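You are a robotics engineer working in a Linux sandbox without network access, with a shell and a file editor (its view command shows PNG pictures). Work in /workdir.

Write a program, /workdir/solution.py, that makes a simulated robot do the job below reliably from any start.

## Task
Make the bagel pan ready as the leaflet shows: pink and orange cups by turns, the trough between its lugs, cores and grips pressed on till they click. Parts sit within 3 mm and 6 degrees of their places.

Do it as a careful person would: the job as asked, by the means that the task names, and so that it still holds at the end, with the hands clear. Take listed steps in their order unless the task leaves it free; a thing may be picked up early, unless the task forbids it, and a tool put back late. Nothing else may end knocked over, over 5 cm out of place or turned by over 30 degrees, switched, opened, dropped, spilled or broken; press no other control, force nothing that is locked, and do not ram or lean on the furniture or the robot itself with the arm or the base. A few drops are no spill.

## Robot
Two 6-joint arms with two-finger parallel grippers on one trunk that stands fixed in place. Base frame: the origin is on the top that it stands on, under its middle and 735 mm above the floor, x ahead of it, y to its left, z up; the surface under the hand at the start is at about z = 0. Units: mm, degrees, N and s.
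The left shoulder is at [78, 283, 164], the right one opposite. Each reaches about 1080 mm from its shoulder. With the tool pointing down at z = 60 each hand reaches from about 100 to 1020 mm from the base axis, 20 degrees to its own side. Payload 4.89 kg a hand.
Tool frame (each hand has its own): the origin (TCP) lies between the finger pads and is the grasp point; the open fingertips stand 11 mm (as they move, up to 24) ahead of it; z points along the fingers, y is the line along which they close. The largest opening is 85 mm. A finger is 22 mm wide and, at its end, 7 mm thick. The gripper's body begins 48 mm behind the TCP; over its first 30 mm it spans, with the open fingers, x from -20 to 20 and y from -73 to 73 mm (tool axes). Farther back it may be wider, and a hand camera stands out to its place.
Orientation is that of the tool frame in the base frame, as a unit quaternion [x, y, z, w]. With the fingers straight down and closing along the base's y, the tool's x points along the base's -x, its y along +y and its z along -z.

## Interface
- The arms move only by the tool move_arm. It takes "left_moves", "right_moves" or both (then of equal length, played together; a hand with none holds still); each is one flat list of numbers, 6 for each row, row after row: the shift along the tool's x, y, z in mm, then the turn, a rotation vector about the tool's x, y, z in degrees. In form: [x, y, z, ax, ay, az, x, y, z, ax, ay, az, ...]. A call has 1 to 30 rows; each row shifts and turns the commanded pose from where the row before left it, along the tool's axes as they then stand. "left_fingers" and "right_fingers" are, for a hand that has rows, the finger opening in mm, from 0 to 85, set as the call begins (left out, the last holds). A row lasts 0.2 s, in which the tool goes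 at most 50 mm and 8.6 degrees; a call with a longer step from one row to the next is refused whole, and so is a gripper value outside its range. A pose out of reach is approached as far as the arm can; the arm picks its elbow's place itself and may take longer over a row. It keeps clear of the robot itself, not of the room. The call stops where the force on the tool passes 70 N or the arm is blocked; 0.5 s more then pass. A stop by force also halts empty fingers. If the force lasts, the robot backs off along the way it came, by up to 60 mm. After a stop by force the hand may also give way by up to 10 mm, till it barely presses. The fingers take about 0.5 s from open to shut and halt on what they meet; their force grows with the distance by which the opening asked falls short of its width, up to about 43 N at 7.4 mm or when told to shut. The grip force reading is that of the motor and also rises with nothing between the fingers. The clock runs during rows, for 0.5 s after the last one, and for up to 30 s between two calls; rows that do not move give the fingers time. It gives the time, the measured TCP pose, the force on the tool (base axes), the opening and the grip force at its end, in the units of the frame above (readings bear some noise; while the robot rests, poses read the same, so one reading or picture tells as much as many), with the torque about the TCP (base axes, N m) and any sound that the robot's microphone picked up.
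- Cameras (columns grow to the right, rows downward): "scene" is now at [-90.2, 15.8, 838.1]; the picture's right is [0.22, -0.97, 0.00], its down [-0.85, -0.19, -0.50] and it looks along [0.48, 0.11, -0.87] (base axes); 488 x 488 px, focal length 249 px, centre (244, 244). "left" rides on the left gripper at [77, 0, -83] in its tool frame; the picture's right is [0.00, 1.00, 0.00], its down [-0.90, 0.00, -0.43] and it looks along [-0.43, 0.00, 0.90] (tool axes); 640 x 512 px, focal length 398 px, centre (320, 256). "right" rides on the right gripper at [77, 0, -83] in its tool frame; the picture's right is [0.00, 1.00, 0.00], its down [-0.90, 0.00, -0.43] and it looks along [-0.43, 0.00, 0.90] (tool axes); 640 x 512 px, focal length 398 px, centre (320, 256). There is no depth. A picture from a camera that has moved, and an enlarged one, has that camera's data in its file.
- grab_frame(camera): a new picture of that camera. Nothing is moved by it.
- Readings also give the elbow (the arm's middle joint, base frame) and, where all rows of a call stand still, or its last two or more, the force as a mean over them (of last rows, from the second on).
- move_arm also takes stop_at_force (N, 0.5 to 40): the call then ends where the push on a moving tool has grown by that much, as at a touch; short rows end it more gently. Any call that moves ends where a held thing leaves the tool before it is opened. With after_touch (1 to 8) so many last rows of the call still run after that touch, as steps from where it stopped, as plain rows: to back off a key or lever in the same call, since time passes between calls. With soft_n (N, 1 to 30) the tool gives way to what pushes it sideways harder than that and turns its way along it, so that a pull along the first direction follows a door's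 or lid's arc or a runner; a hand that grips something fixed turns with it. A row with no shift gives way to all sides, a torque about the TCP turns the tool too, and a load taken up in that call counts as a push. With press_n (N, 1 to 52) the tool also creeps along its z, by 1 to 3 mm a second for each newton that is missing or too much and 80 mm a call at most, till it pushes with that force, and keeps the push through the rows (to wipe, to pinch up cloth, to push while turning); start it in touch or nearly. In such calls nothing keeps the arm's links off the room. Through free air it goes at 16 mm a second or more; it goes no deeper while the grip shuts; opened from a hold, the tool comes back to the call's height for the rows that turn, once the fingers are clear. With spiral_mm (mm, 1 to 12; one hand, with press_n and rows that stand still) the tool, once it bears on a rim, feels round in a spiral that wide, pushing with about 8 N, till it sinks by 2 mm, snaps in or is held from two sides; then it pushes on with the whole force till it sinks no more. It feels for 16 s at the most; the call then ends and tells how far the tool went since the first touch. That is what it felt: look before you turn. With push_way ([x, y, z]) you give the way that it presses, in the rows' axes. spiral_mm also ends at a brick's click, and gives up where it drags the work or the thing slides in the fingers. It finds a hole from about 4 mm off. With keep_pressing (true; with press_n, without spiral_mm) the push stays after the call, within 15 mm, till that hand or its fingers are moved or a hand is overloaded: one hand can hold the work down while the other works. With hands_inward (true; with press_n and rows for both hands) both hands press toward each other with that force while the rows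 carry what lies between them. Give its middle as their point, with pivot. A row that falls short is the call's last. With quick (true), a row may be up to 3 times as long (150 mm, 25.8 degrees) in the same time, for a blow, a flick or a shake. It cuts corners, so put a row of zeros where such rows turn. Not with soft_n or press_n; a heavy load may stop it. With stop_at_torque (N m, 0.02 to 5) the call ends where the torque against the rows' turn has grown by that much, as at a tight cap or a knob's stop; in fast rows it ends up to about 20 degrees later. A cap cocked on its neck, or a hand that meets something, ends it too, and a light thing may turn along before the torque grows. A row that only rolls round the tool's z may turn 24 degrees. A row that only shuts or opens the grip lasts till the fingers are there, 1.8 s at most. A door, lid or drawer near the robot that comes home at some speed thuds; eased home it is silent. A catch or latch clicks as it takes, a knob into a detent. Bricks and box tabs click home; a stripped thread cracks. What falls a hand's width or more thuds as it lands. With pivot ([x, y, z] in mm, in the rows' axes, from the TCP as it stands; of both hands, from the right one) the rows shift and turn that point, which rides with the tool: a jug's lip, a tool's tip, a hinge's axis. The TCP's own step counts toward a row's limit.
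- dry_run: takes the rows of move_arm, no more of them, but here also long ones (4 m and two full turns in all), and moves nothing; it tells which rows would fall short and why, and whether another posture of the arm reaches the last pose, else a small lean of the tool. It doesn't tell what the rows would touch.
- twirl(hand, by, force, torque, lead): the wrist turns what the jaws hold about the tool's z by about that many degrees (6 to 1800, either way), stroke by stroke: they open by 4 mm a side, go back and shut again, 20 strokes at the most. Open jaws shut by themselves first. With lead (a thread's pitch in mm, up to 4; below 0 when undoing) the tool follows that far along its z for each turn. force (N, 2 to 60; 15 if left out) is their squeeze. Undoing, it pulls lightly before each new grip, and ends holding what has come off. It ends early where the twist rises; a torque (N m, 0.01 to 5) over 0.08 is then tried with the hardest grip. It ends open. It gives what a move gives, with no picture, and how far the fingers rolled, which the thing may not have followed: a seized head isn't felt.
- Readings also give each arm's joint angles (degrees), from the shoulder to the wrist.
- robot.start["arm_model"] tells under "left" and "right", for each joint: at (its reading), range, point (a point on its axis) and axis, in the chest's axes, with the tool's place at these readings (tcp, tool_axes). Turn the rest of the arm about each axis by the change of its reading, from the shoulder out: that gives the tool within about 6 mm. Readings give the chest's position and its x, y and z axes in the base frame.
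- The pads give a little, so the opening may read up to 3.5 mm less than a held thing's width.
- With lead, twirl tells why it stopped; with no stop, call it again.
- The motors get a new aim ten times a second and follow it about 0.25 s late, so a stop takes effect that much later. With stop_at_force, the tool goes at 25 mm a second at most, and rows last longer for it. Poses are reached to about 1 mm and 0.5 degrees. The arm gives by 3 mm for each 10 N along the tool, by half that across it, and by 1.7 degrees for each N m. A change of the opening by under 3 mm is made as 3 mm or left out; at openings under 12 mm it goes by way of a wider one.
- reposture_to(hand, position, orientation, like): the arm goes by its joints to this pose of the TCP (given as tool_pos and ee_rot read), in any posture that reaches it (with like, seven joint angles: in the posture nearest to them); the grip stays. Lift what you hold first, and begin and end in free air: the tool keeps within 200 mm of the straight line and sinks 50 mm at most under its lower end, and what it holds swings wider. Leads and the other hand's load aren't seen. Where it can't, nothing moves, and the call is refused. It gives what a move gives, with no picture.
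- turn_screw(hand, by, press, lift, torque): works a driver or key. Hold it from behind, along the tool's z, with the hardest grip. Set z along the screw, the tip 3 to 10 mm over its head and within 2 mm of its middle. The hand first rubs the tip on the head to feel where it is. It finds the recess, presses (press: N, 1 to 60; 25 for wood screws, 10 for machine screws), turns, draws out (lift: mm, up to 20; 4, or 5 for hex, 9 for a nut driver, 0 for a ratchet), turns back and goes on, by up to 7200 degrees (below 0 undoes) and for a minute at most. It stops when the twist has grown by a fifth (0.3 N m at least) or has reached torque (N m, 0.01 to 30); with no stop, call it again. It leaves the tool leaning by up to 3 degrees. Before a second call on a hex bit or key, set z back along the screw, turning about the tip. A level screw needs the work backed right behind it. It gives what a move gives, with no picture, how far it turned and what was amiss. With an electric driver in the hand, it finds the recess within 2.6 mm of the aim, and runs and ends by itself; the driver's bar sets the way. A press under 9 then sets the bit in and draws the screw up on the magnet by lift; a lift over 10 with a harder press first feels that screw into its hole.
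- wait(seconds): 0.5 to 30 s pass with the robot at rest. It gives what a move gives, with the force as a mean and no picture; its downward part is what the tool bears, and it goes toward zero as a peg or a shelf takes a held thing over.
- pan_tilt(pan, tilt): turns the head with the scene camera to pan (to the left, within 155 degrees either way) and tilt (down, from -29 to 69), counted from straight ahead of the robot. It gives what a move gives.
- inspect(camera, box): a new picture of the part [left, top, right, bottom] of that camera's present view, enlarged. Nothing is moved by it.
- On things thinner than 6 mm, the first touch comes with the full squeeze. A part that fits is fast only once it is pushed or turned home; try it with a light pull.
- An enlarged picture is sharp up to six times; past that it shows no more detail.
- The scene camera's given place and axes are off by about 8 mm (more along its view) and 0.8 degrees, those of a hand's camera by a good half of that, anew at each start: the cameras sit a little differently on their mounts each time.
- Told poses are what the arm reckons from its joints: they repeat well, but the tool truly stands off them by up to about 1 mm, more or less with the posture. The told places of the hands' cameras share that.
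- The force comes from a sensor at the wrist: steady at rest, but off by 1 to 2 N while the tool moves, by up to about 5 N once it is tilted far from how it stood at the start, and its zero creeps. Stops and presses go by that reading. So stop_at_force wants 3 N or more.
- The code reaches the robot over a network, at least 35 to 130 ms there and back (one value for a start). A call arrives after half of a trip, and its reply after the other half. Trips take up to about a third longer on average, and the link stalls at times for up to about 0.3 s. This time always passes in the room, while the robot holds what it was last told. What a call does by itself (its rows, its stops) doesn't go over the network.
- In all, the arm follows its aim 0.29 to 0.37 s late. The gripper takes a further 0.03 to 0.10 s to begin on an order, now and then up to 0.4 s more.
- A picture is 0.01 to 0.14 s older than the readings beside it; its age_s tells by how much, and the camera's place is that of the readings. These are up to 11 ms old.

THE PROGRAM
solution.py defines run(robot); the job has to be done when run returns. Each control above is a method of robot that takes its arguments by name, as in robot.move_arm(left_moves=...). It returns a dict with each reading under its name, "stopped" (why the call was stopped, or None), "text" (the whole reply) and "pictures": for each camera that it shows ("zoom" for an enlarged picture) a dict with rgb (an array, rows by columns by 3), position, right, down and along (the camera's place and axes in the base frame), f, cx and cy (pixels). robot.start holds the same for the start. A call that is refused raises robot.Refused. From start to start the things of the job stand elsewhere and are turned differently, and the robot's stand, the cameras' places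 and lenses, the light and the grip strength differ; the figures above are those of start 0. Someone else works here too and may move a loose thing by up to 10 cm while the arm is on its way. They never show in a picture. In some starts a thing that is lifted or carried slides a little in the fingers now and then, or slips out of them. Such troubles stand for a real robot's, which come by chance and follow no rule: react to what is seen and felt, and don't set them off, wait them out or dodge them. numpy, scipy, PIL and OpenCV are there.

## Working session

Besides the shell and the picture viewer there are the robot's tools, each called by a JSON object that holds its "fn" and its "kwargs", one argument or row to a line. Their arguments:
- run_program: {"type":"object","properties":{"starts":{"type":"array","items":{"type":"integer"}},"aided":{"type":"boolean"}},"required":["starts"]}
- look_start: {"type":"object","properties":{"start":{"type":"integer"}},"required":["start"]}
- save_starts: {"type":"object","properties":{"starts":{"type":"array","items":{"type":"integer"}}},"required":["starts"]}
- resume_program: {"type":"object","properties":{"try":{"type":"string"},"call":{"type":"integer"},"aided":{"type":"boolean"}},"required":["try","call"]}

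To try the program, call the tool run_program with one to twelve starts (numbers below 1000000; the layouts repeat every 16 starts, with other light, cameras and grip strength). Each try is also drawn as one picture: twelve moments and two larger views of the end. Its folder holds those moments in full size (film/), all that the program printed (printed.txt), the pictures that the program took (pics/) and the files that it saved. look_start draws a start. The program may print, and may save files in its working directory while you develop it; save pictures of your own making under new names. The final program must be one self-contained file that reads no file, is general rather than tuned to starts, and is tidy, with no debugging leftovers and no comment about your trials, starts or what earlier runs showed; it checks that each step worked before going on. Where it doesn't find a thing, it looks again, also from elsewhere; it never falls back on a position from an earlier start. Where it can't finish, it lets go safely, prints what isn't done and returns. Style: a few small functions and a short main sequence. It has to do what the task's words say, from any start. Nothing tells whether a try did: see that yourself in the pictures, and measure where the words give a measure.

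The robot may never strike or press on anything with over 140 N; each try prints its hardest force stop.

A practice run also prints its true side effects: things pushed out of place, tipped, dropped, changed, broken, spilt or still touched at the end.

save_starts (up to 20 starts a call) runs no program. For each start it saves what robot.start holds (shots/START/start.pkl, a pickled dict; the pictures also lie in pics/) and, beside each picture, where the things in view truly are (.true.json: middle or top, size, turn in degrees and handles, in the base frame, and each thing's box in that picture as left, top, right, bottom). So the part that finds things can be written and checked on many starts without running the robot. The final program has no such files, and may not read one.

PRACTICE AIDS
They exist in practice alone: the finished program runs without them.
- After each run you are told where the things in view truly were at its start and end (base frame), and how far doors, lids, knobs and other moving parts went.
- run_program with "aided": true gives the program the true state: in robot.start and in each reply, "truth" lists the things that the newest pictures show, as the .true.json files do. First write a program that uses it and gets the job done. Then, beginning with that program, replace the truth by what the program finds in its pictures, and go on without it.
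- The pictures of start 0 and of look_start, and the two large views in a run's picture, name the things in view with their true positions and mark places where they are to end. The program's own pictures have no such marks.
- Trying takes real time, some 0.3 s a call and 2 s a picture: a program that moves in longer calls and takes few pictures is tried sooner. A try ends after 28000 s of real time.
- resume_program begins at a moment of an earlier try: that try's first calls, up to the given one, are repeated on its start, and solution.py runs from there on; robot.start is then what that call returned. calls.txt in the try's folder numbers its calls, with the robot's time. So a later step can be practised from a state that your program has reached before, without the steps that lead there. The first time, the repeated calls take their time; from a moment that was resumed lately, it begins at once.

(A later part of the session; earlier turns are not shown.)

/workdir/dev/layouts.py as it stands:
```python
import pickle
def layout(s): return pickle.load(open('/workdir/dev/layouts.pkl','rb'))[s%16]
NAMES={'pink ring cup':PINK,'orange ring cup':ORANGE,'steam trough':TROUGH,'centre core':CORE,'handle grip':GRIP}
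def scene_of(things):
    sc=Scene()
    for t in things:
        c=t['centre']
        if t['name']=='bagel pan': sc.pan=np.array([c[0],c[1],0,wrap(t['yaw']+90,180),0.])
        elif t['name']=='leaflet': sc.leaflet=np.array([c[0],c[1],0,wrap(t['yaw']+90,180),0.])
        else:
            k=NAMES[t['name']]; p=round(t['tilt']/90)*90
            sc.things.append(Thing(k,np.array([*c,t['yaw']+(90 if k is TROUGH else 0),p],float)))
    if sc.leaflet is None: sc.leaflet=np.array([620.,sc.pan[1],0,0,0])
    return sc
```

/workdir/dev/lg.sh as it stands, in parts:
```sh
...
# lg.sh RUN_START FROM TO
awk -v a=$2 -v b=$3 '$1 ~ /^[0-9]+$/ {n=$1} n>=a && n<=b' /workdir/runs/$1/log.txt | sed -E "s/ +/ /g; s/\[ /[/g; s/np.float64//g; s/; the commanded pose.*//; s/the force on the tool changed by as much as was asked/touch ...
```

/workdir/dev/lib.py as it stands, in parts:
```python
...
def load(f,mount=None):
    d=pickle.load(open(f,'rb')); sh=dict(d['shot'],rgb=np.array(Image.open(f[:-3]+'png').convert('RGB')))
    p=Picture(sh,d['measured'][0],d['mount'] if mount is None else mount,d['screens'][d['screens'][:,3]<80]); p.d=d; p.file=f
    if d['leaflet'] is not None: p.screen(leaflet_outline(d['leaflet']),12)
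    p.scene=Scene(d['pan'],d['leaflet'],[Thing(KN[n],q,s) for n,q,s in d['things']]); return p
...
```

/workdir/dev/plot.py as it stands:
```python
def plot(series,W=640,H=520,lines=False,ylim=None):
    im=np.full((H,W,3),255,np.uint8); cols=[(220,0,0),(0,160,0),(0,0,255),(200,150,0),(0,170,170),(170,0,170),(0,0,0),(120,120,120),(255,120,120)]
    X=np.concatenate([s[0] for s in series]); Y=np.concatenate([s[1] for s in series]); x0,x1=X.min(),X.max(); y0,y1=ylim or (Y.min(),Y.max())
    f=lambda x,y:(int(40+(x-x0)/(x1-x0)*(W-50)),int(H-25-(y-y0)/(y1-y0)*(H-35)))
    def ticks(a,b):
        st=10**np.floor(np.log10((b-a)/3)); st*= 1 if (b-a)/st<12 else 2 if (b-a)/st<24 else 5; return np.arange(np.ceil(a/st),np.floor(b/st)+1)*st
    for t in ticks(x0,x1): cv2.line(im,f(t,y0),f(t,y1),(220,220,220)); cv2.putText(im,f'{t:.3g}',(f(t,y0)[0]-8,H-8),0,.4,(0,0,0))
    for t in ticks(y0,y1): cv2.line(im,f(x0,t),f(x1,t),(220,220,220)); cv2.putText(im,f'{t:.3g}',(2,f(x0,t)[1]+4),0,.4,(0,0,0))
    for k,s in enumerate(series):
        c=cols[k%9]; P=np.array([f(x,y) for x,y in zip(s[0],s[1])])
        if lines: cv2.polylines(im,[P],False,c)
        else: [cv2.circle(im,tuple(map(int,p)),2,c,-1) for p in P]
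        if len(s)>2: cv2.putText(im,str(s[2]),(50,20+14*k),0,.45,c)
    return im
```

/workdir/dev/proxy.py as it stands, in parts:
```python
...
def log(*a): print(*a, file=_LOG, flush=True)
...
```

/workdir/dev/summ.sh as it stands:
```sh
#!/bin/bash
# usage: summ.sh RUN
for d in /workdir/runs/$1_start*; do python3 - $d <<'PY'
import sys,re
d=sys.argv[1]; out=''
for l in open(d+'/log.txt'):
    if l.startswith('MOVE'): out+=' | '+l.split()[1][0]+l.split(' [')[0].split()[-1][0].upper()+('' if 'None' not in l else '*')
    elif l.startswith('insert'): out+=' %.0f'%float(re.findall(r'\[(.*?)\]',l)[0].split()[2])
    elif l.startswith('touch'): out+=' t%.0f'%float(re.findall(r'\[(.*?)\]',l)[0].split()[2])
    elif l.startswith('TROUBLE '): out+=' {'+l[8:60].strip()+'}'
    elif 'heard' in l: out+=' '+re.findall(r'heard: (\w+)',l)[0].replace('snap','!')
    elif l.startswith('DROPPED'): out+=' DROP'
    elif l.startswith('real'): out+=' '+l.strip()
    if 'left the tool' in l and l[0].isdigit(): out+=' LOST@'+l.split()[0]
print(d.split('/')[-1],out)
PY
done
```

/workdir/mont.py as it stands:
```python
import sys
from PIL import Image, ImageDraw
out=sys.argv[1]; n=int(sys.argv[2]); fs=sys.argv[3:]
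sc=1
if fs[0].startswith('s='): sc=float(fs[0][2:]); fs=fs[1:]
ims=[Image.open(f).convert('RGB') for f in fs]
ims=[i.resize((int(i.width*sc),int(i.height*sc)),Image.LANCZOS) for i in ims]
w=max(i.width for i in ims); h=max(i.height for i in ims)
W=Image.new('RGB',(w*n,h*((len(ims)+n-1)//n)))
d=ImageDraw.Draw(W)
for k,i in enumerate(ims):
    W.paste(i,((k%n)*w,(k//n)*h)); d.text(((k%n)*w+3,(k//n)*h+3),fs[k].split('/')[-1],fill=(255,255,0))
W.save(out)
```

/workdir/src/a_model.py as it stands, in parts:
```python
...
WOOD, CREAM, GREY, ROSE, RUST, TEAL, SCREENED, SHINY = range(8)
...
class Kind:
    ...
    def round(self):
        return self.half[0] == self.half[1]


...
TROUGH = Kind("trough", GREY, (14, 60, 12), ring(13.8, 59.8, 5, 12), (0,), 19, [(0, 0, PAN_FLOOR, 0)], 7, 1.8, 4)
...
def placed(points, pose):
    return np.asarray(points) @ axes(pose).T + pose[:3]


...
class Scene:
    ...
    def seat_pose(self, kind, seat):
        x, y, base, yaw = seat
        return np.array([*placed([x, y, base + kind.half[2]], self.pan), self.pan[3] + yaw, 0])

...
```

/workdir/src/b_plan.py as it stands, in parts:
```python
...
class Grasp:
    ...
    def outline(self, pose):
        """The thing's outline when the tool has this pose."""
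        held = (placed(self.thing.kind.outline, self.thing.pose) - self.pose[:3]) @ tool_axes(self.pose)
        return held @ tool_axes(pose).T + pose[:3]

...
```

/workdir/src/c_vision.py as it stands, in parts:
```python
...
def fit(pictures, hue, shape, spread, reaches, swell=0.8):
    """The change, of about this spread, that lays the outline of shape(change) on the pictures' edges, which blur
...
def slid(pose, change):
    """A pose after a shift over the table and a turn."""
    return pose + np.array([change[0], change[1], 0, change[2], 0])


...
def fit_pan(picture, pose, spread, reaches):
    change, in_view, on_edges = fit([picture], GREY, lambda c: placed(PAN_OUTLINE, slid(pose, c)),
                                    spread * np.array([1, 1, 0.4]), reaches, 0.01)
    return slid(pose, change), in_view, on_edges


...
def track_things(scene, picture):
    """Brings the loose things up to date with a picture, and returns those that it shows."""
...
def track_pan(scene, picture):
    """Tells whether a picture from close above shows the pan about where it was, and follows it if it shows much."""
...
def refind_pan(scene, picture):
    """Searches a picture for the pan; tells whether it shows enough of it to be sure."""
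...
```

```bash
cd /workdir && for s in 83 88; do echo == $s; awk '/^MOVE/{n++} n==1||n==2' runs/031_start$s/log.txt | sed -E "s/ +/ /g; s/\[ /[/g; s/np.float64//g; s/; the commanded pose.*//; s/the force on the tool changed by as much as was asked/touch/; s/\((left|right) hand\)//; s/'(left|right)_fingers'/f/; s/'stop_at_force'/stop/" | cut -c1-190 | head -48; done; ls runs/031_start88 | head -20
```

```text
== 83
MOVE trough right [265.13 -281. 12. -6.91 0. ] [265.74 -276.03 32.75 83.09 20. ] -> [239.23 2.65 16. 2.11 0. ] [239.05 7.65 36.75 92.11 20. ] (0, 0, 4.0, 0) 40
56 look right [265.76 -275.93 86.71 83.08 19.98] steam trough [264.0, -281.0, 12.0] yaw -97.0 tilt 0 rel [-20.26 1.02 72.01]
57 t73.1 right n2 {} [265.6, -274.8, 86.6] F [-1.4, -0.2, -0.5] w 38.9 0.1
58 t76.2 right n12 {stop: 7} [265.5, -274.6, 32.4] F [-0.8, -0.3, -0.3] w 38.9 0.0
59 t77.6 right n3 {f: 0.0} [265.5, -274.6, 32.5] F [-0.9, -0.4, 0.1] w 28.1 39.8
60 t78.9 right n3 {f: 0.0} [265.5, -274.6, 32.5] F [-0.8, -0.3, 0.0] w 28.1 39.7
61 t80.3 right n4 {} [265.5, -274.2, 86.8] F [-1.0, 0.0, -1.7] w 28.1 40.3
63 t82.8 right n9 {} [238.1, 7.6, 86.5] F [-0.8, -0.7, -1.3] w 28.1 39.9
64 look right [238.76 7.77 86.5 92.18 20.01] steam trough [238.0, 1.0, 66.0] yaw -88.0 tilt 0 rel [-0.84 0.4 21.52]
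65 t85.6 right n9 {stop: 7} [238.6, 7.6, 48.6] F [-0.7, -0.3, -0.7] w 28.1 40.1
66 t87.5 right n13 {stop: 4} [238.3, 7.8, 43.0] F [-1.4, 0.4, 0.6] w 28.1 39.7 stopped in row 7 : touch
insert trough (0, 0) [-0.2 -0.03 6.5 0.1 0.28] False
67 t89.0 right n4 {} [238.0, 7.2, 86.5] F [-0.7, -0.2, -2.0] w 28.1 39.3
69 t90.1 right n2 {} [239.1, 8.4, 86.6] F [-0.6, -0.3, -1.6] w 28.1 39.9
70 look right [238.68 8. 86.53 91.98 19.86] steam trough [239.0, 2.0, 66.0] yaw -88.0 tilt 0 rel [-0.87 0.13 21.55]
71 t92.8 right n9 {stop: 7} [238.8, 7.6, 48.4] F [-0.8, -0.1, -0.5] w 28.1 40.1
72 t94.5 right n13 {stop: 4} [239.0, 8.1, 43.4] F [-1.2, -0.4, 0.2] w 28.1 39.5 stopped in row 5 : touch
insert trough (0, 0) [0.41 0.26 6.9 -0.24 -0.03] False
73 t95.9 right n4 {} [238.9, 7.5, 86.6] F [-1.0, 0.1, -1.5] w 28.1 39.7
75 t97.0 right n2 {} [238.8, 7.5, 86.3] F [-0.9, 0.2, -1.3] w 28.1 39.7
76 look right [238.65 7.74 86.44 92.12 19.99] steam trough [239.0, 1.0, 66.0] yaw -88.0 tilt 0 rel [-0.82 0.12 21.3 ]
77 t99.8 right n9 {stop: 7} [240.0, 7.7, 48.4] F [-0.9, 0.1, -0.2] w 28.1 40.3
78 t101.5 right n13 {stop: 4} [240.0, 7.9, 43.5] F [-1.1, 0.2, 0.0] w 28.1 39.5 stopped in row 6 : touch
insert trough (1.3, 0) [1.31 0.05 7. 0.29 -0.11] False
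79 t102.9 right n4 {} [239.9, 7.2, 86.5] F [-1.0, 0.1, -1.1] w 28.1 40.0
81 t104.0 right n2 {} [238.8, 8.3, 86.2] F [-1.1, -0.3, -1.4] w 28.1 39.9
82 look right [238.72 7.99 86.41 91.97 19.99] steam trough [239.0, 2.0, 66.0] yaw -88.0 tilt 0 rel [-0.97 -0.15 21.14]
83 t106.8 right n9 {stop: 7} [236.9, 7.3, 48.0] F [-0.5, 0.2, -0.8] w 28.1 39.5
84 t108.5 right n13 {stop: 4} [237.1, 7.7, 43.4] F [-0.8, 0.0, 0.3] w 28.1 39.9 stopped in row 6 : touch
insert trough (-1.3, 0) [-1.36 -0.15 6.9 -0.33 -0.04] False
85 t109.7 right n4 {} [236.9, 7.4, 86.3] F [-1.0, -0.3, -0.8] w 0.0 31.7 stopped in row 4 : the held thing left the tool
TROUBLE a part could not be carried to its place
86 t110.8 right n2 {} [237.1, 7.6, 86.1] F [-1.1, -0.3, -0.6] w 0.0 31.6
87 t112.4 right n3 {f: 35.0} [237.1, 7.6, 86.0] F [-1.2, -0.1, -0.6] w 34.7 0.0
88 t113.5 right n2 {} [237.1, 7.6, 86.1] F [-1.1, -0.1, -0.6] w 34.7 0.0
89 t115.1 right n3 {f: 85.0} [237.0, 7.5, 87.0] F [-0.4, -0.3, -0.9] w 85.1 0.0
90 look right [237. 7.5 86.38 91.92 19.87] bagel pan [238.0, 3.0, 20.0] yaw -88.0 tilt 0 rel [-18.52 -0.64 64.55]
92 t119.0 right n14 {f: 85.0} [308.2, 2.3, 180.3] F [-0.4, 0.0, -0.4] w 85.1 0.0
93 look right [308.28 2.55 180.03 -0.07 24.95] leaflet [469.0, 42.0, 133.0] yaw -90.0 tilt 0 rel [-165.65 40.37 -24.54]
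refind [239.23 2.73 0. 2.05 0. ] True
95 t122.6 right n11 {f: 85.0} [369.7, -370.3, 299.9] F [-0.5, 0.1, -0.3] w 85.1 0.0
98 t126.0 left n13 {f: 39.0} [237.8, 2.3, 91.1] F [-0.3, 0.4, 0.2] w 39.2 0.1
MOVE trough left [238.53 1.79 16. 2.49 0. ] [238.53 1.79 37.63 -87.51 0. ] -> [239.23 2.73 16. 2.05 0. ] [239.23 2.73 37.63 -87.95 0. ] (0, 0, 4.0, 0) 13
99 look left [238.31 1.94 91.47 -87.58 0.05] steam trough [238.0, 2.0, 20.0] yaw -87.0 tilt 3 rel [-0.51 0.39 71.1 ]
100 t127.4 left n2 {} [239.5, 1.5, 91.2] F [-0.4, 0.4, 0.3] w 39.2 0.2
101 t130.4 left n12 {stop: 7} [239.2, 1.3, 37.8] F [0.1, 0.4, 0.7] w 39.2 0.1
102 t131.9 left n3 {f: 0.0} [239.3, 1.3, 37.9] F [0.2, 0.2, 1.0] w 28.1 39.7
103 t133.2 left n3 {f: 0.0} [239.3, 1.3, 37.9] F [0.0, 0.3, 1.0] w 28.1 39.4
== 88
MOVE trough right [428.48 -299.77 12. 8.23 0. ] [428.48 -299.77 33.63 -81.77 0. ] -> [341.42 9.68 16. -0.48 0. ] [341.42 9.68 37.63 -90.48 0. ] (0, 0, 4.0, 0) 11
53 look right [428.43 -299.84 87.89 -81.76 0.05] steam trough [429.0, -300.0, 12.0] yaw -82.0 tilt 0 rel [-0.3 0.46 76.5 ]
54 t71.4 right n2 {} [428.1, -299.2, 87.7] F [-0.2, -0.1, 0.2] w 38.8 0.0
55 t74.5 right n12 {stop: 7} [428.8, -299.4, 33.9] F [-0.5, -0.3, 0.2] w 38.8 0.1
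56 t76.1 right n3 {f: 0.0} [428.8, -299.4, 34.0] F [-0.9, 0.0, 0.2] w 28.0 29.9
57 t77.4 right n3 {f: 0.0} [428.8, -299.4, 34.0] F [-1.0, -0.2, 0.5] w 28.0 30.0
58 t78.9 right n4 {} [429.0, -299.2, 88.3] F [0.1, -0.4, -1.3] w 28.0 29.3
60 t81.7 right n10 {} [340.1, 9.1, 87.4] F [0.1, 0.3, -1.0] w 28.0 29.7
61 look right [341.02 9.23 87.82 -90.48 -0.07] steam trough [340.0, 9.0, 66.0] yaw -90.0 tilt 0 rel [-0.01 -0.07 21.4 ]
62 t84.5 right n9 {stop: 7} [340.5, 9.1, 50.4] F [-0.4, -0.2, 0.0] w 28.0 30.2
63 t86.6 right n13 {stop: 4} [340.4, 9.3, 44.5] F [0.6, 0.2, 1.3] w 28.0 29.4 stopped in row 7 : touch
insert trough (0, 0) [-0.16 0.01 6.5 -0.06 -0.32] False
64 t88.1 right n4 {} [340.1, 8.5, 87.8] F [0.0, 0.1, -0.5] w 28.0 29.5
66 t89.3 right n2 {} [340.1, 8.4, 87.7] F [0.1, 0.0, -0.5] w 28.0 29.8
67 look right [340.42 9.02 87.91 -90.44 0.07] steam trough [340.0, 8.0, 66.0] yaw -91.0 tilt 0 rel [-0.49 -0.07 21.7 ]
68 t92.1 right n9 {stop: 7} [340.8, 8.6, 50.5] F [0.4, 0.5, -0.9] w 28.0 29.8
69 t94.2 right n13 {stop: 4} [340.7, 8.8, 44.7] F [-0.1, 0.2, -0.1] w 28.0 30.1 stopped in row 7 : touch
insert trough (0, 0) [0.27 -0.49 6.7 -0.08 -0.16] False
70 t95.7 right n4 {} [340.6, 8.6, 88.1] F [-0.5, 0.2, -1.4] w 28.0 29.6
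72 t96.9 right n2 {} [340.4, 9.4, 88.4] F [0.3, 0.3, -0.7] w 28.0 30.3
73 look right [340.42 9.32 88.12 -90.33 0.1 ] steam trough [341.0, 9.0, 67.0] yaw -90.0 tilt 0 rel [-0.52 0.66 21.4 ]
74 t99.7 right n9 {stop: 7} [342.6, 9.9, 49.9] F [0.3, 0.5, -0.6] w 28.0 30.0
75 t101.7 right n13 {stop: 4} [342.1, 9.9, 45.0] F [-0.4, 0.3, 0.1] w 28.0 29.6 stopped in row 6 : touch
insert trough (1.3, 0) [1.75 0.61 7. 0.24 0.24] False
76 t103.2 right n4 {} [342.0, 9.8, 87.7] F [0.6, -0.3, -0.5] w 28.0 30.4
78 t104.4 right n2 {} [340.2, 9.5, 87.9] F [0.7, -0.4, -0.5] w 28.0 29.8
79 look right [340.3 9.36 87.97 -90.5 -0.07] steam trough [341.0, 9.0, 66.0] yaw -91.0 tilt 0 rel [-0.4 0.65 21.91]
80 t107.2 right n9 {stop: 7} [338.9, 9.2, 50.4] F [0.2, -0.2, -0.3] w 28.0 29.9
81 t109.3 right n13 {stop: 4} [338.9, 9.6, 44.6] F [1.0, 0.6, -0.3] w 28.0 29.7 stopped in row 7 : touch
insert trough (-1.3, 0) [-1.44 0.31 6.6 -0.25 -0. ] False
82 t110.8 right n4 {} [338.6, 9.4, 88.4] F [0.8, 0.9, -0.9] w 28.0 29.9
84 t112.1 right n2 {} [339.8, 9.3, 88.1] F [0.2, -0.1, -1.0] w 28.0 30.0
85 look right [340.17 9.3 88.03 -90.33 0. ] steam trough [340.0, 9.0, 66.0] yaw -90.0 tilt 0 rel [-0.3 0.08 22.1 ]
86 t114.9 right n9 {stop: 7} [340.1, 10.5, 49.5] F [-0.1, 0.3, -0.5] w 28.0 29.1
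87 t117.8 right n13 {stop: 4} [340.1, 10.7, 37.6] F [0.8, -0.1, 0.4] w 28.0 29.2 stopped in row 11 : touch
insert trough (0, 1.3) [-0.23 1.41 -0.4 0.31 0.08] True
88 t119.3 right n3 {f: 35.0} [340.1, 10.8, 37.6] F [0.3, -0.2, -0.1] w 35.1 0.0
89 t120.8 right n4 {} [339.9, 10.8, 88.0] F [0.3, 0.2, -0.6] w 35.1 0.0
90 t122.6 right n3 {f: 85.0} [339.9, 10.8, 87.9] F [0.1, -0.3, -0.4] w 85.3 0.1
91 look right [340.04 10.73 88. -90.11 0.08] bagel pan [341.0, 11.0, 20.0] yaw 90.0 tilt 0 rel [0.11 1.2 67.9 ]
seated trough [-0.52 0.61 0. 0.1 0. ] 0.88 0.0
93 t126.5 right n14 {f: 85.0} [409.6, 10.2, 180.1] F [0.1, 1.1, -0.3] w 85.3 0.1
94 look right [409.9 10.23 179.97 -0.1 24.99] bagel pan [341.0, 11.0, 20.0] yaw 90.0 tilt 0 rel [-5.36 0.61 174.1 ]
refind [340.34 10.82 0. -0.43 0. ] True
seated trough [-0.38 -0.13 0. 0.31 0. ] 0.97 0.0
96 t130.6 right n12 {f: 85.0} [368.1, -370.0, 300.2] F [0.6, 0.0, 0.5] w 85.3 0.1
99 t133.2 left n9 {f: 74.0} [497.9, 186.4, 83.9] F [-0.1, 0.6, 0.4] w 74.3 0.1
MOVE pink cup left [497.52 186.83 12. -0.4 0. ] [497.52 186.83 30.11 -0. 0. ] -> [400.34 10.37 16. 0. 0. ] [400.34 10.37 34.11 0.4 0. ] (60, 0, 4.0, 0) 0
calls.txt
film
film.png
log.txt
p007.pkl
p007.png
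p010.pkl
p010.png
p015.pkl
p015.png
p018.pkl
p018.png
p021.pkl
p021.png
p024.pkl
p024.png
p027.pkl
p027.png
p030.pkl
p030.png
```

```bash
cd /workdir && python3 mont.py pics/a.png 2 runs/031_start88/p061.png runs/031_start88/p030.png runs/031_start88/p091.png runs/031_start88/p094.png && cat dev/lib.py | head -60
```

```text
import pickle, glob, sys, time
from PIL import Image
for f in ('src/a_model.py','src/b_plan.py','src/c_vision.py','dev/layouts.py','dev/plot.py'): exec(compile(open('/workdir/'+f).read(),f,'exec'))
np.set_printoptions(suppress=True, precision=2, linewidth=200)
KN={k.name:k for k in KINDS}
def load(f,mount=None):
    d=pickle.load(open(f,'rb')); sh=dict(d['shot'],rgb=np.array(Image.open(f[:-3]+'png').convert('RGB')))
    p=Picture(sh,d['measured'][0],d['mount'] if mount is None else mount,d['screens'][d['screens'][:,3]<80]); p.d=d; p.file=f
    if d['leaflet'] is not None: p.screen(leaflet_outline(d['leaflet']),12)
    p.scene=Scene(d['pan'],d['leaflet'],[Thing(KN[n],q,s) for n,q,s in d['things']]); return p
def show(p,a=.35):
    col=np.array([[150,110,60],[255,255,200],[110,110,130],[255,100,220],[255,60,0],[0,200,200],[0,0,0]],np.uint8)
    return (p.shot['rgb']*(1-a)+col[p.hues]*a).astype(np.uint8)
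def draw(im,p,P,c=(0,255,0)): cv2.polylines(im,[cv2.convexHull(np.round(16*p.project(P)).astype(np.int32))],True,c,1,cv2.LINE_AA,4)
def sheet(ims,n,out='/workdir/pics/a.png'):
    ims=list(ims)
    while len(ims)%n: ims.append(ims[0]*0)
    Image.fromarray(np.vstack([np.hstack(ims[i:i+n]) for i in range(0,len(ims),n)])).save(out)
def near_truth(p):
    return min(p.d['truth'],key=lambda t:np.linalg.norm(np.array(t['centre'])-p.d['measured'][0]))
```

View /workdir/pics/a.png

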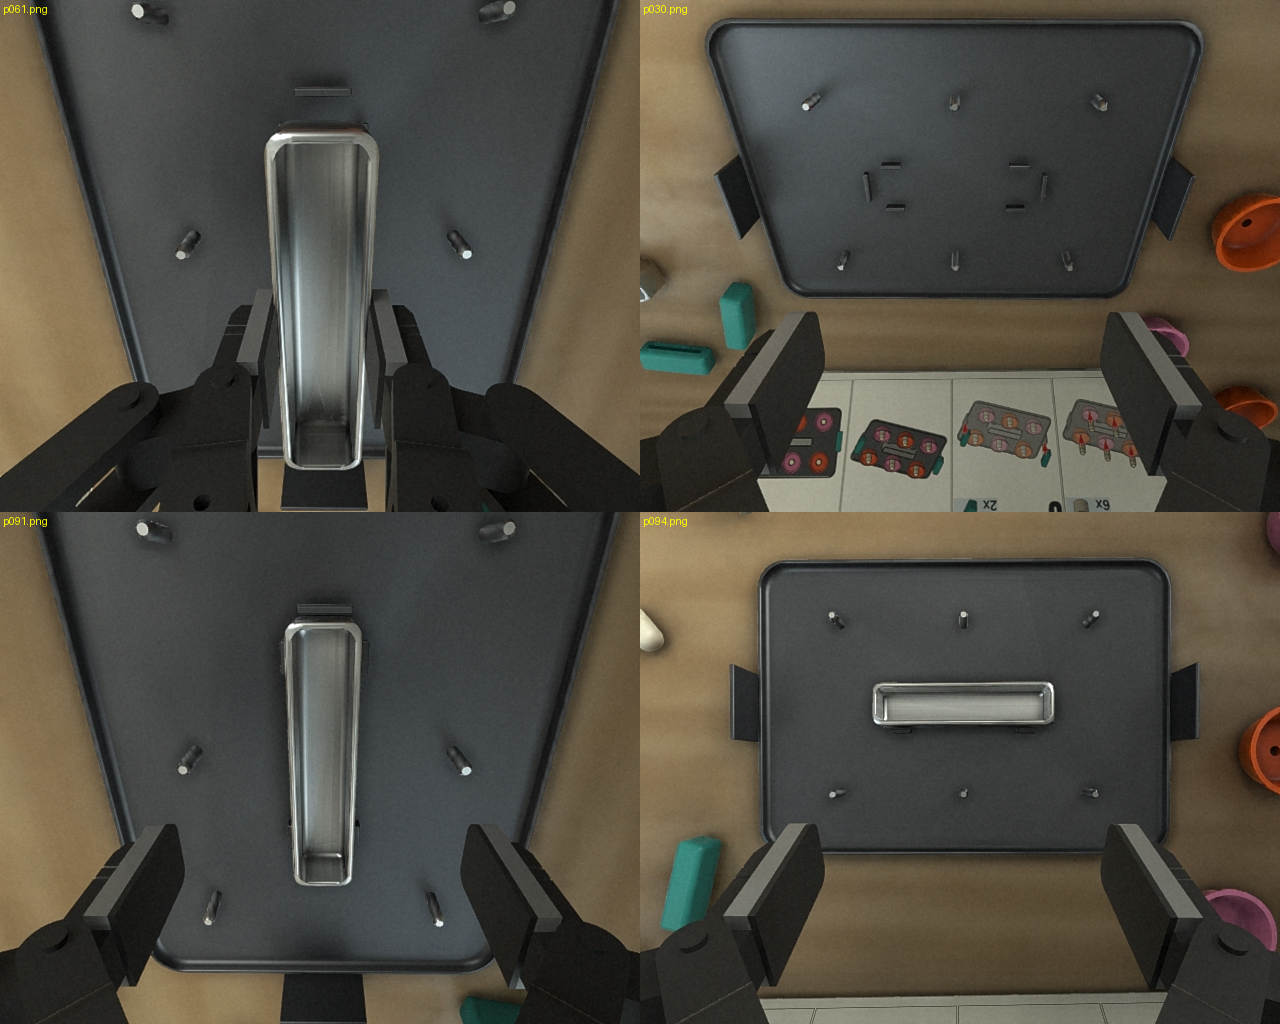

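```bash
cd /workdir && cat > dev/t13.py <<'EOF'
import re,glob,sys
import numpy as np
np.set_printoptions(suppress=True, precision=2, linewidth=200)
for d in sorted(sum([glob.glob(f'runs/{r}_start*') for r in sys.argv[1:]],[])):
    L=open(d+'/log.txt').read().split('\n')
    mv=next(l for l in L if l.startswith('MOVE trough') and 'None' not in l)
    t=np.array(re.findall(r'\[(.*?)\]',mv)[2].split(),float)
    i=next(i for i,l in enumerate(L) if l.startswith('refind'))
    r=np.array(re.findall(r'\[(.*?)\]',L[i])[0].split(),float)
    n=sum(l.startswith('insert trough') for l in L)
    g=np.array(re.findall(r'\[(.*?)\]',mv)[1].split(),float)
    print(d[5:],mv.split()[2],L[i-1].split()[2],(r-t)[[0,1,3]],n,'grasp',g[3:])
EOF
python3 dev/t13.py 026 028 031; grep -n "seated trough" runs/031_start83/log.txt
```

```text
026_start32 right right [0.01 0.22 0.06] 1 grasp [100.13   0.  ]
026_start33 right right [-0.12  0.68  0.06] 4 grasp [-82.18   0.  ]
026_start34 right right [ 0.11 -0.03 -0.09] 1 grasp [89.97  0.  ]
026_start35 right right [-0.38  0.3  -0.01] 1 grasp [82.97 20.  ]
026_start38 right right [-0.02 -0.97 -0.16] 1 grasp [-72.48   0.  ]
026_start39 right right [0.33 0.17 0.08] 5 grasp [-83.12   0.  ]
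026_start41 right right [ 0.14  0.71 -0.03] 2 grasp [-96.8   0. ]
026_start47 right right [0.64 1.21 0.02] 11 grasp [87.48  0.  ]
026_start53 right right [ 0.18 -0.22 -0.13] 1 grasp [-71.67   0.  ]
026_start59 right right [ 0.08 -0.15 -0.08] 1 grasp [83.42 20.  ]
028_start66 right right [-0.4   0.24 -0.05] 1 grasp [89.92  0.  ]
028_start67 right right [ 0.01  0.08 -0.15] 1 grasp [82.96 20.  ]
028_start68 right right [-0.57 -0.08 -0.02] 1 grasp [-95.63   0.  ]
028_start69 right right [-0.45  0.57  0.01] 1 grasp [-71.55   0.  ]
028_start72 right right [ 0.69  0.13 -0.07] 1 grasp [-81.88   0.  ]
028_start74 right right [ 0.66  0.12 -0.14] 1 grasp [88.32  0.  ]
028_start75 right right [-0.04 -0.04 -0.03] 2 grasp [83.36 20.  ]
028_start76 right right [ 0.25 -0.29 -0.22] 2 grasp [83.55  0.  ]
028_start77 right right [-0.77 -1.03 -0.1 ] 1 grasp [70.41  0.  ]
028_start78 right right [-0.07  0.5   0.07] 1 grasp [88.11  0.  ]
031_start80 right right [0.9  0.29 0.02] 1 grasp [100.46   0.  ]
031_start81 right right [-0.37 -0.69 -0.13] 1 grasp [-82.26   0.  ]
031_start82 right right [-0.48 -0.22 -0.12] 2 grasp [89.72  0.  ]
031_start83 right right [ 0.    0.08 -0.06] 5 grasp [83.09 20.  ]
031_start84 right right [-0.19  1.53  0.2 ] 7 grasp [-96.03   0.  ]
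031_start86 right right [-0.19 -0.1  -0.05] 5 grasp [-72.3   0. ]
031_start87 right right [-0.01  0.06 -0.05] 7 grasp [-83.   0.]
031_start88 right right [-1.08  1.14  0.05] 5 grasp [-81.77   0.  ]
031_start89 right right [0.65 2.34 0.09] 5 grasp [-96.35   0.  ]
031_start91 right right [0.55 1.65 0.19] 5 grasp [83.99 20.  ]
031_start92 right right [ 0.01  0.13 -0.1 ] 2 grasp [83.75  0.  ]
031_start95 right right [-0.48  0.16 -0.09] 2 grasp [86.6  0. ]
96:seated trough [ 0.16  0.51  0.   -0.01  0.  ] 0.82 0.0
100:seated trough [-0.17 -0.33  0.   -0.41  0.  ] 0.96 0.0
158:seated trough [-0.19 -0.33  0.   -0.43  0.  ] 0.96 0.0
205:seated trough [-0.21 -0.37  0.   -0.37  0.  ] 0.96 0.0
247:seated trough [-0.23 -0.3   0.   -0.41  0.  ] 0.96 0.0
460:seated trough [-0.07 -0.52  0.   -0.34  0.  ] 0.96 0.0
500:seated trough [-0.13 -0.37  0.   -0.36  0.  ] 0.95 0.0
```

```bash
cd /workdir && cat > dev/t14.py <<'EOF'
exec(open('dev/lib.py').read())
import re
for d in sorted(sum([glob.glob(f'runs/{r}_start*') for r in sys.argv[1:]],[])):
    L=open(d+'/log.txt').read().split('\n'); out=d[5:]
    for i,l in enumerate(L):
        if l.startswith('seated trough'):
            j=max(k for k in range(i) if ' look ' in L[k][:12]); n=int(L[j].split()[0])
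            p=load(f'{d}/p{n:03d}.pkl')
            if len(out)>110: break
            pan=p.scene.pan
            if L[i-1].startswith('refind'): refind_pan(p.scene,p)
            else: track_pan(p.scene,p)
            pose=p.scene.seat_pose(TROUGH,TROUGH.seats[0])
            def shape(c):
                q=placed(TROUGH.outline,slid(pose,c)); q[:,2]+=c[3]+c[4]*TROUGH.outline[:,1]/60; return q
            c,iv,oe=fit([p],SHINY,shape,(3,3,3,5,5),(6,3,1.5),0.05)
            out+=f' | {c} {oe:.2f}'
    print(out)
EOF
python3 dev/t14.py 031 028
```

```text
028_start66 | [ 0.22 -0.   -0.24 -0.97 -0.45] 0.96 | [-0.37 -0.18 -0.3  -1.49  0.88] 0.98 | [-0.68 -0.2  -0.28 -0.72  2.03] 0.98
028_start67 | [ 0.63  0.77 -0.42 -1.17 -0.68] 0.89 | [ 0.34  0.09 -0.4  -1.6   0.37] 0.97 | [ 0.34  0.4  -0.3  -1.9  -0.07] 0.98
028_start68 | [-0.59  0.26  0.13 -1.27 -0.9 ] 0.87 | [ 0.1  -0.72  0.14 -1.65  0.63] 0.91 | [ 0.32 -0.69 -0.01 -1.83  2.18] 0.94
028_start69 | [ 0.51 -0.63 -0.17 -1.18 -0.07] 0.89 | [ 0.28 -0.37 -0.15 -1.79  0.05] 0.97 | [ 0.45 -0.52 -0.26 -2.46  0.93] 0.97
028_start72 | [-0.69 -0.51  0.04 -1.33  0.21] 0.90 | [-0.68  0.02 -0.17 -1.91  1.25] 0.98 | [-0.68  0.56  0.12 -0.85 -0.2 ] 0.98
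028_start74 | [ 1.01  2.1  -0.66 -7.01  4.48] 0.86 | [ 0.27 -0.63 -0.23 -2.15  0.97] 0.97 | [ 0.26 -0.72 -0.36 -0.58  1.65] 0.98
028_start75 | [ 0.58 -0.1  -0.11 -0.92 -0.82] 0.80 | [ 0.49 -0.12 -0.26 -1.57  0.39] 0.96 | [ 0.53 -0.09 -0.12 -1.75  0.12] 0.97
028_start76 | [ 0.33  0.17  0.1  -0.21 -0.82] 0.86 | [ 0.24 -1.16  0.05 -1.59  2.23] 0.98 | [ 0.15 -0.86 -0.   -1.04  1.06] 0.97
028_start77 | [ 0.6   0.18 -0.27 -0.33 -0.83] 0.87 | [ 0.3   0.   -0.38  0.53  2.62] 0.98 | [ 0.13  0.04 -0.34 -1.94  1.59] 0.97
028_start78 | [ 0.1   0.08 -0.34 -0.2  -0.23] 0.93 | [-0.01 -0.32 -0.37 -1.38  1.7 ] 0.97 | [-0.13 -0.17 -0.32 -1.52  0.88] 0.96
031_start80 | [ 0.5   0.34 -0.1  -0.2  -0.68] 0.92 | [ 0.07 -0.3  -0.21 -1.47  0.63] 0.97 | [ 0.32 -0.11 -0.21 -1.34  0.78] 0.98
031_start81 | [ 0.41 -0.25 -0.22 -1.41 -0.24] 0.88 | [ 0.28  0.38 -0.   -1.65 -0.47] 0.98 | [ 0.23  0.24 -0.06 -1.    0.13] 0.98
031_start82 | [ 0.04 -0.54 -0.21 -0.33 -0.5 ] 0.97 | [-0.34 -0.45 -0.43 -0.4   2.63] 0.98 | [-0.53 -0.34 -0.41 -0.26  3.2 ] 0.98
031_start83 | [ 0.15  0.39 -0.07  2.24 -3.78] 0.89 | [-0.02  0.01 -0.18  1.13 -1.48] 0.97 | [-0.01 -0.13 -0.31  1.35 -0.91] 0.97
031_start84 | [-0.51 -0.69 -0.27 -1.48 -0.25] 0.88 | [-0.64 -0.73 -0.37 -1.1   0.46] 0.97 | [-0.6  -0.38 -0.4  -1.17  1.08] 0.95
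031_start86 | [-0.3   0.19 -0.31 -1.58 -0.15] 0.90 | [-0.41  0.77 -0.05 -2.05 -0.52] 0.97 | [-0.25  0.81 -0.15 -0.87 -0.23] 0.98
031_start87 | [ 0.08 -0.57 -0.17 -1.15 -0.1 ] 0.91 | [ 0.28 -0.88 -0.19 -0.82  0.82] 0.97 | [ 0.37 -0.5  -0.11 -0.61  0.82] 0.97
031_start88 | [-0.57  0.12  0.04 -1.87 -0.26] 0.89 | [-0.69 -0.28  0.18 -2.29  0.69] 0.95 | [-0.73  0.14  0.27 -0.96 -0.19] 0.99
031_start89 | [-0.71  0.97  0.1  -2.68 -0.46] 0.91 | [-0.65 -0.26  0.06 -2.3   1.55] 0.95 | [-0.81  0.07  0.08 -1.89  0.94] 0.97
031_start91 | [ 0.6   1.58 -0.25 -1.69  0.94] 0.88 | [ 0.62  0.46 -0.3  -2.09  1.05] 0.97 | [ 0.5   1.05  0.05 -2.   -0.88] 0.97
031_start92 | [ 0.58  0.19 -0.27 -0.83 -0.22] 0.92 | [ 0.05 -0.38 -0.55 -1.87  2.04] 0.97 | [ 0.09 -0.1  -0.57 -2.28  1.89] 0.97
031_start95 | [-0.04  2.07 -0.03 -7.09  4.14] 0.89 | [ 0.11  0.42  0.28 -2.47  0.53] 0.98 | [ 0.12  0.26  0.05 -1.64  1.87] 0.98
```

```bash
cd /workdir && cat > dev/t15.py <<'EOF'
exec(open('dev/lib.py').read())
import re
def arr(l,k): return np.array(re.findall(r'\[(.*?)\]',l)[k].replace(',',' ').split(),float)
for d in sorted(sum([glob.glob(f'runs/{r}_start*') for r in sys.argv[1:]],[])):
    L=open(d+'/log.txt').read().split('\n')
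    i0=next(i for i,l in enumerate(L) if l.startswith('MOVE trough') and 'None' not in l)
    looks=[int(l.split()[0]) for l in L[i0:] if ' look ' in l[:12]]
    pa=load(f'{d}/p{looks[0]:03d}.pkl'); pb=load(f'{d}/p{looks[1]:03d}.pkl')
    tr=pb.scene.pan.copy()
    pose,iv,oe=fit_pan(pb,tr,0.2,(5,2,1.5))
    i=next(i for i,l in enumerate(L) if l.startswith('refind')); r=arr(L[i],0)
    # trough estimate at aim vs truth
    seen=[t for t in track_things(pa.scene,pa) if t.kind is TROUGH]
    tt=[t for t in pa.d['truth'] if 'trough' in t['name']][0]; tp=[t for t in pb.d['truth'] if t['name']=='bagel pan'][0]
    n=sum(l.startswith('insert trough') for l in L)
    print(d[5:],n,'close look moves',(pose-tr)[:2],f'{iv:.2f} {oe:.2f}','refind-first',(r-tr)[:2],'first-true',tr[:2]-tp['centre'][:2],'trough-true',seen[0].pose[:2]-tt['centre'][:2], 'yaw',round(arr(L[i0],1)[3]),round(arr(L[i0],3)[3]))
EOF
python3 dev/t15.py 026 028 031
```

```text
026_start32 1 close look moves [0.04 0.06] 0.30 0.54 refind-first [0.01 0.22] first-true [0.03 0.17] trough-true [-0.56  0.18] yaw 100 91
026_start33 4 close look moves [-0.01 -0.  ] 0.32 0.94 refind-first [-0.12  0.68] first-true [-0.27 -0.19] trough-true [-0.12  0.87] yaw -82 -85
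026_start34 1 close look moves [ 0.02 -0.09] 0.33 0.94 refind-first [ 0.11 -0.03] first-true [ 0.15 -0.51] trough-true [-0.03 -1.14] yaw 90 12
026_start35 1 close look moves [-0.26 -0.01] 0.29 0.98 refind-first [-0.38  0.3 ] first-true [ 0.26 -0.16] trough-true [-0.38  0.88] yaw 83 92
026_start38 1 close look moves [-0.09 -0.02] 0.37 0.76 refind-first [-0.02 -0.97] first-true [ 0.7  -0.41] trough-true [-0.6   0.09] yaw -72 -80
026_start39 5 close look moves [0.14 0.01] 0.22 0.86 refind-first [0.33 0.17] first-true [-0.09 -0.49] trough-true [-0.51  1.06] yaw -83 -87
026_start41 2 close look moves [0.18 0.03] 0.34 0.89 refind-first [0.14 0.71] first-true [-0.27 -0.16] trough-true [0.4  0.71] yaw -97 -81
026_start47 11 close look moves [0. 0.] 0.00 0.00 refind-first [0.64 1.21] first-true [-1.01  0.11] trough-true [0.18 0.08] yaw 87 88
026_start53 1 close look moves [0.07 0.01] 0.33 0.90 refind-first [ 0.18 -0.22] first-true [-0.84  0.03] trough-true [0.15 0.49] yaw -72 -86
026_start59 1 close look moves [-0.08  0.05] 0.39 0.84 refind-first [ 0.08 -0.15] first-true [-0.15  0.62] trough-true [ 0.22 -0.12] yaw 83 90
028_start66 1 close look moves [-0.03  0.08] 0.35 0.92 refind-first [-0.4   0.24] first-true [ 0.53 -0.34] trough-true [-0.26 -0.69] yaw 90 12Traceback (most recent call last):
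  File "/workdir/dev/t15.py", line 16, in <module>
    print(d[5:],n,'close look moves',(pose-tr)[:2],f'{iv:.2f} {oe:.2f}','refind-first',(r-tr)[:2],'first-true',tr[:2]-tp['centre'][:2],'trough-true',seen[0].pose[:2]-tt['centre'][:2], 'yaw',round(arr(L[i0],1)[3]),round(arr(L[i0],3)[3]))
                                                                                                                                                     ~~~~^^^
IndexError: list index out of range
```

```bash
cd /workdir && sed -i "s/seen=\[t for t in track_things(pa.scene,pa) if t.kind is TROUGH\]/seen=[t for t in track_things(pa.scene,pa) if t.kind is TROUGH] or [Thing(TROUGH,np.full(5,np.nan))]/" dev/t15.py && python3 dev/t15.py 028 031
```

```text
028_start66 1 close look moves [-0.03  0.08] 0.35 0.92 refind-first [-0.4   0.24] first-true [ 0.53 -0.34] trough-true [-0.26 -0.69] yaw 90 12
028_start67 1 close look moves [0.   0.07] 0.90 0.85 refind-first [0.01 0.08] first-true [0.3  0.27] trough-true [nan nan] yaw 83 92
028_start68 1 close look moves [-1.14 -0.21] 0.29 0.91 refind-first [-0.57 -0.08] first-true [-0.42  0.31] trough-true [-1.4   0.81] yaw -96 -79
028_start69 1 close look moves [-0.2  -0.02] 0.34 0.89 refind-first [-0.45  0.57] first-true [0.16 0.32] trough-true [-0.68  0.8 ] yaw -72 -86
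028_start72 1 close look moves [ 0.3 -0. ] 0.34 0.85 refind-first [0.69 0.13] first-true [-1.21 -0.3 ] trough-true [-0.31  0.03] yaw -82 -90
028_start74 1 close look moves [ 0.34 -0.18] 0.36 0.81 refind-first [0.66 0.12] first-true [0.53 0.52] trough-true [0.71 0.39] yaw 88 62
028_start75 2 close look moves [0.31 0.01] 0.35 0.79 refind-first [-0.04 -0.04] first-true [-0.09  0.11] trough-true [ 0.33 -0.9 ] yaw 83 90
028_start76 2 close look moves [-0.01 -0.  ] 0.38 0.76 refind-first [ 0.25 -0.29] first-true [ 0.5  -0.68] trough-true [0.64 0.08] yaw 84 92
028_start77 1 close look moves [ 0.02 -0.01] 0.35 0.88 refind-first [-0.77 -1.03] first-true [-0.74 -1.04] trough-true [-0.74 -0.45] yaw 70 54
028_start78 1 close look moves [-0.22  0.15] 0.35 0.82 refind-first [-0.07  0.5 ] first-true [0.79 0.46] trough-true [ 0.13 -0.38] yaw 88 56
031_start80 1 close look moves [1.19 0.01] 0.33 0.94 refind-first [0.9  0.29] first-true [-1.31  0.18] trough-true [ 0.36 -0.05] yaw 100 91
031_start81 1 close look moves [-0.43 -0.03] 0.35 0.68 refind-first [-0.37 -0.69] first-true [-0.22 -0.52] trough-true [-0.7   0.16] yaw -82 -85
031_start82 2 close look moves [ 0.05 -0.26] 0.35 0.81 refind-first [-0.48 -0.22] first-true [1.   0.28] trough-true [0.16 0.  ] yaw 90 12
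031_start83 5 close look moves [-0.54 -0.01] 0.36 0.90 refind-first [-0.    0.08] first-true [ 1.23 -0.35] trough-true [0.78 1.25] yaw 83 92
031_start84 7 close look moves [-0.3  -0.06] 0.34 0.77 refind-first [-0.19  1.53] first-true [-0.4   0.03] trough-true [0.69 1.75] yaw -96 -80
031_start86 5 close look moves [-0.08 -0.01] 0.34 0.70 refind-first [-0.19 -0.1 ] first-true [ 0.4  -0.03] trough-true [-0.73  1.35] yaw -72 -80
031_start87 7 close look moves [0.21 0.01] 0.27 0.91 refind-first [-0.01  0.06] first-true [-0.08 -0.03] trough-true [0.01 1.12] yaw -83 -87
031_start88 5 close look moves [-0.85  0.01] 0.33 0.69 refind-first [-1.08  1.14] first-true [ 0.42 -1.32] trough-true [-0.05  1.02] yaw -82 -90
031_start89 5 close look moves [0.53 0.08] 0.36 0.73 refind-first [0.65 2.34] first-true [-0.54 -0.98] trough-true [0.82 0.79] yaw -96 -81
031_start91 5 close look moves [0.78 0.02] 0.39 0.93 refind-first [0.55 1.65] first-true [-0.76 -0.63] trough-true [0.36 0.02] yaw 84 90
031_start92 2 close look moves [ 0.38 -0.  ] 0.32 0.87 refind-first [0.01 0.13] first-true [ 0.39 -0.62] trough-true [ 0.38 -0.9 ] yaw 84 92
031_start95 2 close look moves [-0.2  -0.02] 0.36 0.77 refind-first [-0.48  0.16] first-true [-0.39  0.48] trough-true [-0.53  0.15] yaw 87 88
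```

```bash
cd /workdir && dev/summ.sh 031 | grep start91; grep -n "no core is" runs/031_start91/log.txt | head; n=$(grep -n "no core is" runs/031_start91/log.txt | head -1 | cut -d: -f1); sed -n "$((n-22)),$((n+45))p" runs/031_start91/log.txt | sed -E "s/ +/ /g; s/\[ /[/g; s/np.float64//g; s/; the commanded pose.*//" | cut -c1-230 | grep -v " t[0-9]"
```

```text
031_start91  | tR 7 7 7 7 -0 | pL 18 | pL 18 | pL 18 | oL 18 | oL 17 | oL 18 | cR {the fingers did not get hold of the core} | cR ! -0 | cR ! 1 | cR ! 0 | cR* | cR ! -0 | cR* | cR* | cR ! 0 {no core is where a hand can take it} | cR* | cR* | cR ! 0 | gR ! -0 | gL* | gR ! 0 real 1159 cpu 40
392:TROUBLE no core is where a hand can take it
380 look right [143.47 -44.83 93.77 12.91 9.97] centre core [140.0, -46.0, 26.0] yaw 122.0 tilt 0 rel [-8.33 0.11 67.18]
381 dry right hand would fall short: row 9, 10 (row 9: the arm would meet the robot's body; short by 23.0 mm and 0.0 degrees; another posture of the arm reaches the last pose)
382 dry right hand would fall short: row 9, 10 (row 9: the arm would meet the robot's body; short by 23.0 mm and 0.0 degrees; another posture of the arm reaches the last pose)
383 dry right hand would fall short: row 9, 10 (row 9: the arm would meet the robot's body; short by 23.0 mm and 0.0 degrees; no clear posture reaches the last pose from here; it does with the tool turned by [-8.0, 0.0, 13.0] degr
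384 dry right hand would fall short: row 9, 10 (row 9: the arm would meet the robot's body; short by 23.0 mm and 0.0 degrees; another posture of the arm reaches the last pose)
385 dry right hand would fall short: row 9, 10 (row 9: the arm would meet the robot's body; short by 24.0 mm and 0.0 degrees; no clear posture reaches the last pose from here; it does with the tool turned by [-9.0, 0.0, 12.0] degr
386 dry right hand would fall short: row 9, 10 (row 9: the arm would meet the robot's body; short by 24.0 mm and 0.0 degrees; no clear posture reaches the last pose from here; it does with the tool turned by [-9.0, 0.0, 12.0] degr
387 dry right hand would fall short: row 9, 10 (row 9: the arm would meet the robot's body; short by 24.0 mm and 0.0 degrees; no clear posture reaches the last pose from here; it does with the tool turned by [-9.0, 0.0, 12.0] degr
388 dry right hand would fall short: row 9, 10 (row 9: the arm would meet the robot's body; short by 24.0 mm and 0.0 degrees; no clear posture reaches the last pose from here; it does with the tool turned by [-9.0, 0.0, 12.0] degr
389 dry right hand would fall short: row 8, 9 (row 8: the arm would meet the robot's body; short by 17.0 mm and 0.0 degrees; another posture of the arm reaches the last pose)
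390 dry right hand would fall short: row 9, 10 (row 9: the arm would meet the robot's body; short by 17.0 mm and 0.0 degrees; another posture of the arm reaches the last pose)
391 dry right hand would fall short: row 9, 10 (row 9: the arm would meet the robot's body; short by 17.0 mm and 0.0 degrees; another posture of the arm reaches the last pose)
392 dry right hand would fall short: row 9, 10 (row 9: the arm would meet the robot's body; short by 17.0 mm and 0.0 degrees; another posture of the arm reaches the last pose)
393 dry right hand would fall short: row 9, 10 (row 9: the arm would meet the robot's body; short by 23.0 mm and 0.0 degrees; another posture of the arm reaches the last pose)
394 dry right hand would fall short: row 9, 10 (row 9: the arm would meet the robot's body; short by 23.0 mm and 0.0 degrees; another posture of the arm reaches the last pose)
395 dry right hand would fall short: row 9, 10 (row 9: the arm would meet the robot's body; short by 23.0 mm and 0.0 degrees; no clear posture reaches the last pose from here; it does with the tool turned by [-8.0, 0.0, 13.0] degr
396 dry right hand would fall short: row 9, 10 (row 9: the arm would meet the robot's body; short by 23.0 mm and 0.0 degrees; another posture of the arm reaches the last pose)
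397 dry right hand would fall short: row 9, 10 (row 9: the arm would meet the robot's body; short by 24.0 mm and 0.0 degrees; no clear posture reaches the last pose from here; it does with the tool turned by [-9.0, 0.0, 12.0] degr
398 dry right hand would fall short: row 9, 10 (row 9: the arm would meet the robot's body; short by 24.0 mm and 0.0 degrees; no clear posture reaches the last pose from here; it does with the tool turned by [-9.0, 0.0, 12.0] degr
399 dry right hand would fall short: row 9, 10 (row 9: the arm would meet the robot's body; short by 24.0 mm and 0.0 degrees; no clear posture reaches the last pose from here; it does with the tool turned by [-9.0, 0.0, 12.0] degr
400 dry right hand would fall short: row 9, 10 (row 9: the arm would meet the robot's body; short by 24.0 mm and 0.0 degrees; no clear posture reaches the last pose from here; it does with the tool turned by [-9.0, 0.0, 12.0] degr
TROUBLE no core is where a hand can take it
403 look right [269.33 -45.2 180. -0.07 24.95] centre core [260.0, -45.0, 26.0] yaw 173.0 tilt 0 rel [-56.65 0.5 143.69]
refind [199.98 -44.82 0. 0.35 0. ] True
seated trough [0.84 0.35 0. -0.08 0. ] 0.98 0.0
seated pink cup [-0.65 0.39 0. -2.18 0. ] 0.98 0.0
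406 look right [197.26 -326.84 229.78 59.89 25.05] centre core [160.0, -393.0, 10.0] yaw 3.0 tilt 90 rel [-25.13 -1.55 231.71]
407 dry right hand would fall short: row 6, 7 (row 6: the arm would meet the robot's body; short by 21.0 mm and 0.0 degrees; another posture of the arm reaches the last pose)
408 dry right hand would fall short: row 6, 7 (row 6: the arm would meet the robot's body; short by 21.0 mm and 0.0 degrees; another posture of the arm reaches the last pose)
409 dry right hand would fall short: row 6, 7 (row 6: the arm would meet the robot's body; short by 21.0 mm and 0.0 degrees; another posture of the arm reaches the last pose)
410 dry right hand would fall short: row 7, 8 (row 7: the arm would meet the robot's body; short by 21.0 mm and 0.0 degrees; another posture of the arm reaches the last pose)
411 dry right hand would fall short: row 6, 7 (row 6: the arm would meet the robot's body; short by 23.0 mm and 0.0 degrees; another posture of the arm reaches the last pose)
412 dry right hand would fall short: row 6, 7 (row 6: the arm would meet the robot's body; short by 23.0 mm and 0.0 degrees; another posture of the arm reaches the last pose)
413 dry right hand would fall short: row 6, 7 (row 6: the arm would meet the robot's body; short by 23.0 mm and 0.0 degrees; another posture of the arm reaches the last pose)
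414 dry right hand would fall short: row 6, 7 (row 6: the arm would meet the robot's body; short by 23.0 mm and 0.0 degrees; another posture of the arm reaches the last pose)
MOVE core right [159.82 -393.03 9.5 2.55 90. ] [177.4 -392.25 26.94 2.55 50. ] -> [345. -375. 9.5 -45. 90. ] [357.44 -387.44 26.94 -45. 50. ] None 85
418 look right [177.04 -392.2 81.2 2.52 50.02] centre core [160.0, -393.0, 10.0] yaw 3.0 tilt 90 rel [-44.63 -0.38 58.54]
427 look right [357.01 -386.98 81.07 -45.04 50.05] centre core [344.0, -374.0, 64.0] yaw 43.0 tilt 90 rel [-1.32 -0.16 24.95]
432 look right [356.66 -387.01 81.1 -45.01 50.21] centre core [347.0, -371.0, 9.0] yaw 44.0 tilt 90 rel [-44.04 4.71 59.65]
MOVE core right [347.03 -371.39 9.5 -46.1 90. ] [355.42 -380.1 26.94 -46.1 50. ] -> [395. -425. 17. -75. 0.] [390.49 -408.15 29.1 -75. -40. ] None 15
436 look right [355.35 -380.01 80.9 -46.08 50.06] centre core [347.0, -371.0, 9.0] yaw 44.0 tilt 90 rel [-47.45 0.17 55.21]
444 look right [390.63 -408.07 83.69 -74.97 -40.1 ] centre core [395.0, -425.0, 71.0] yaw 75.0 tilt 0 rel [-5.16 -0.58 20.9 ]
```

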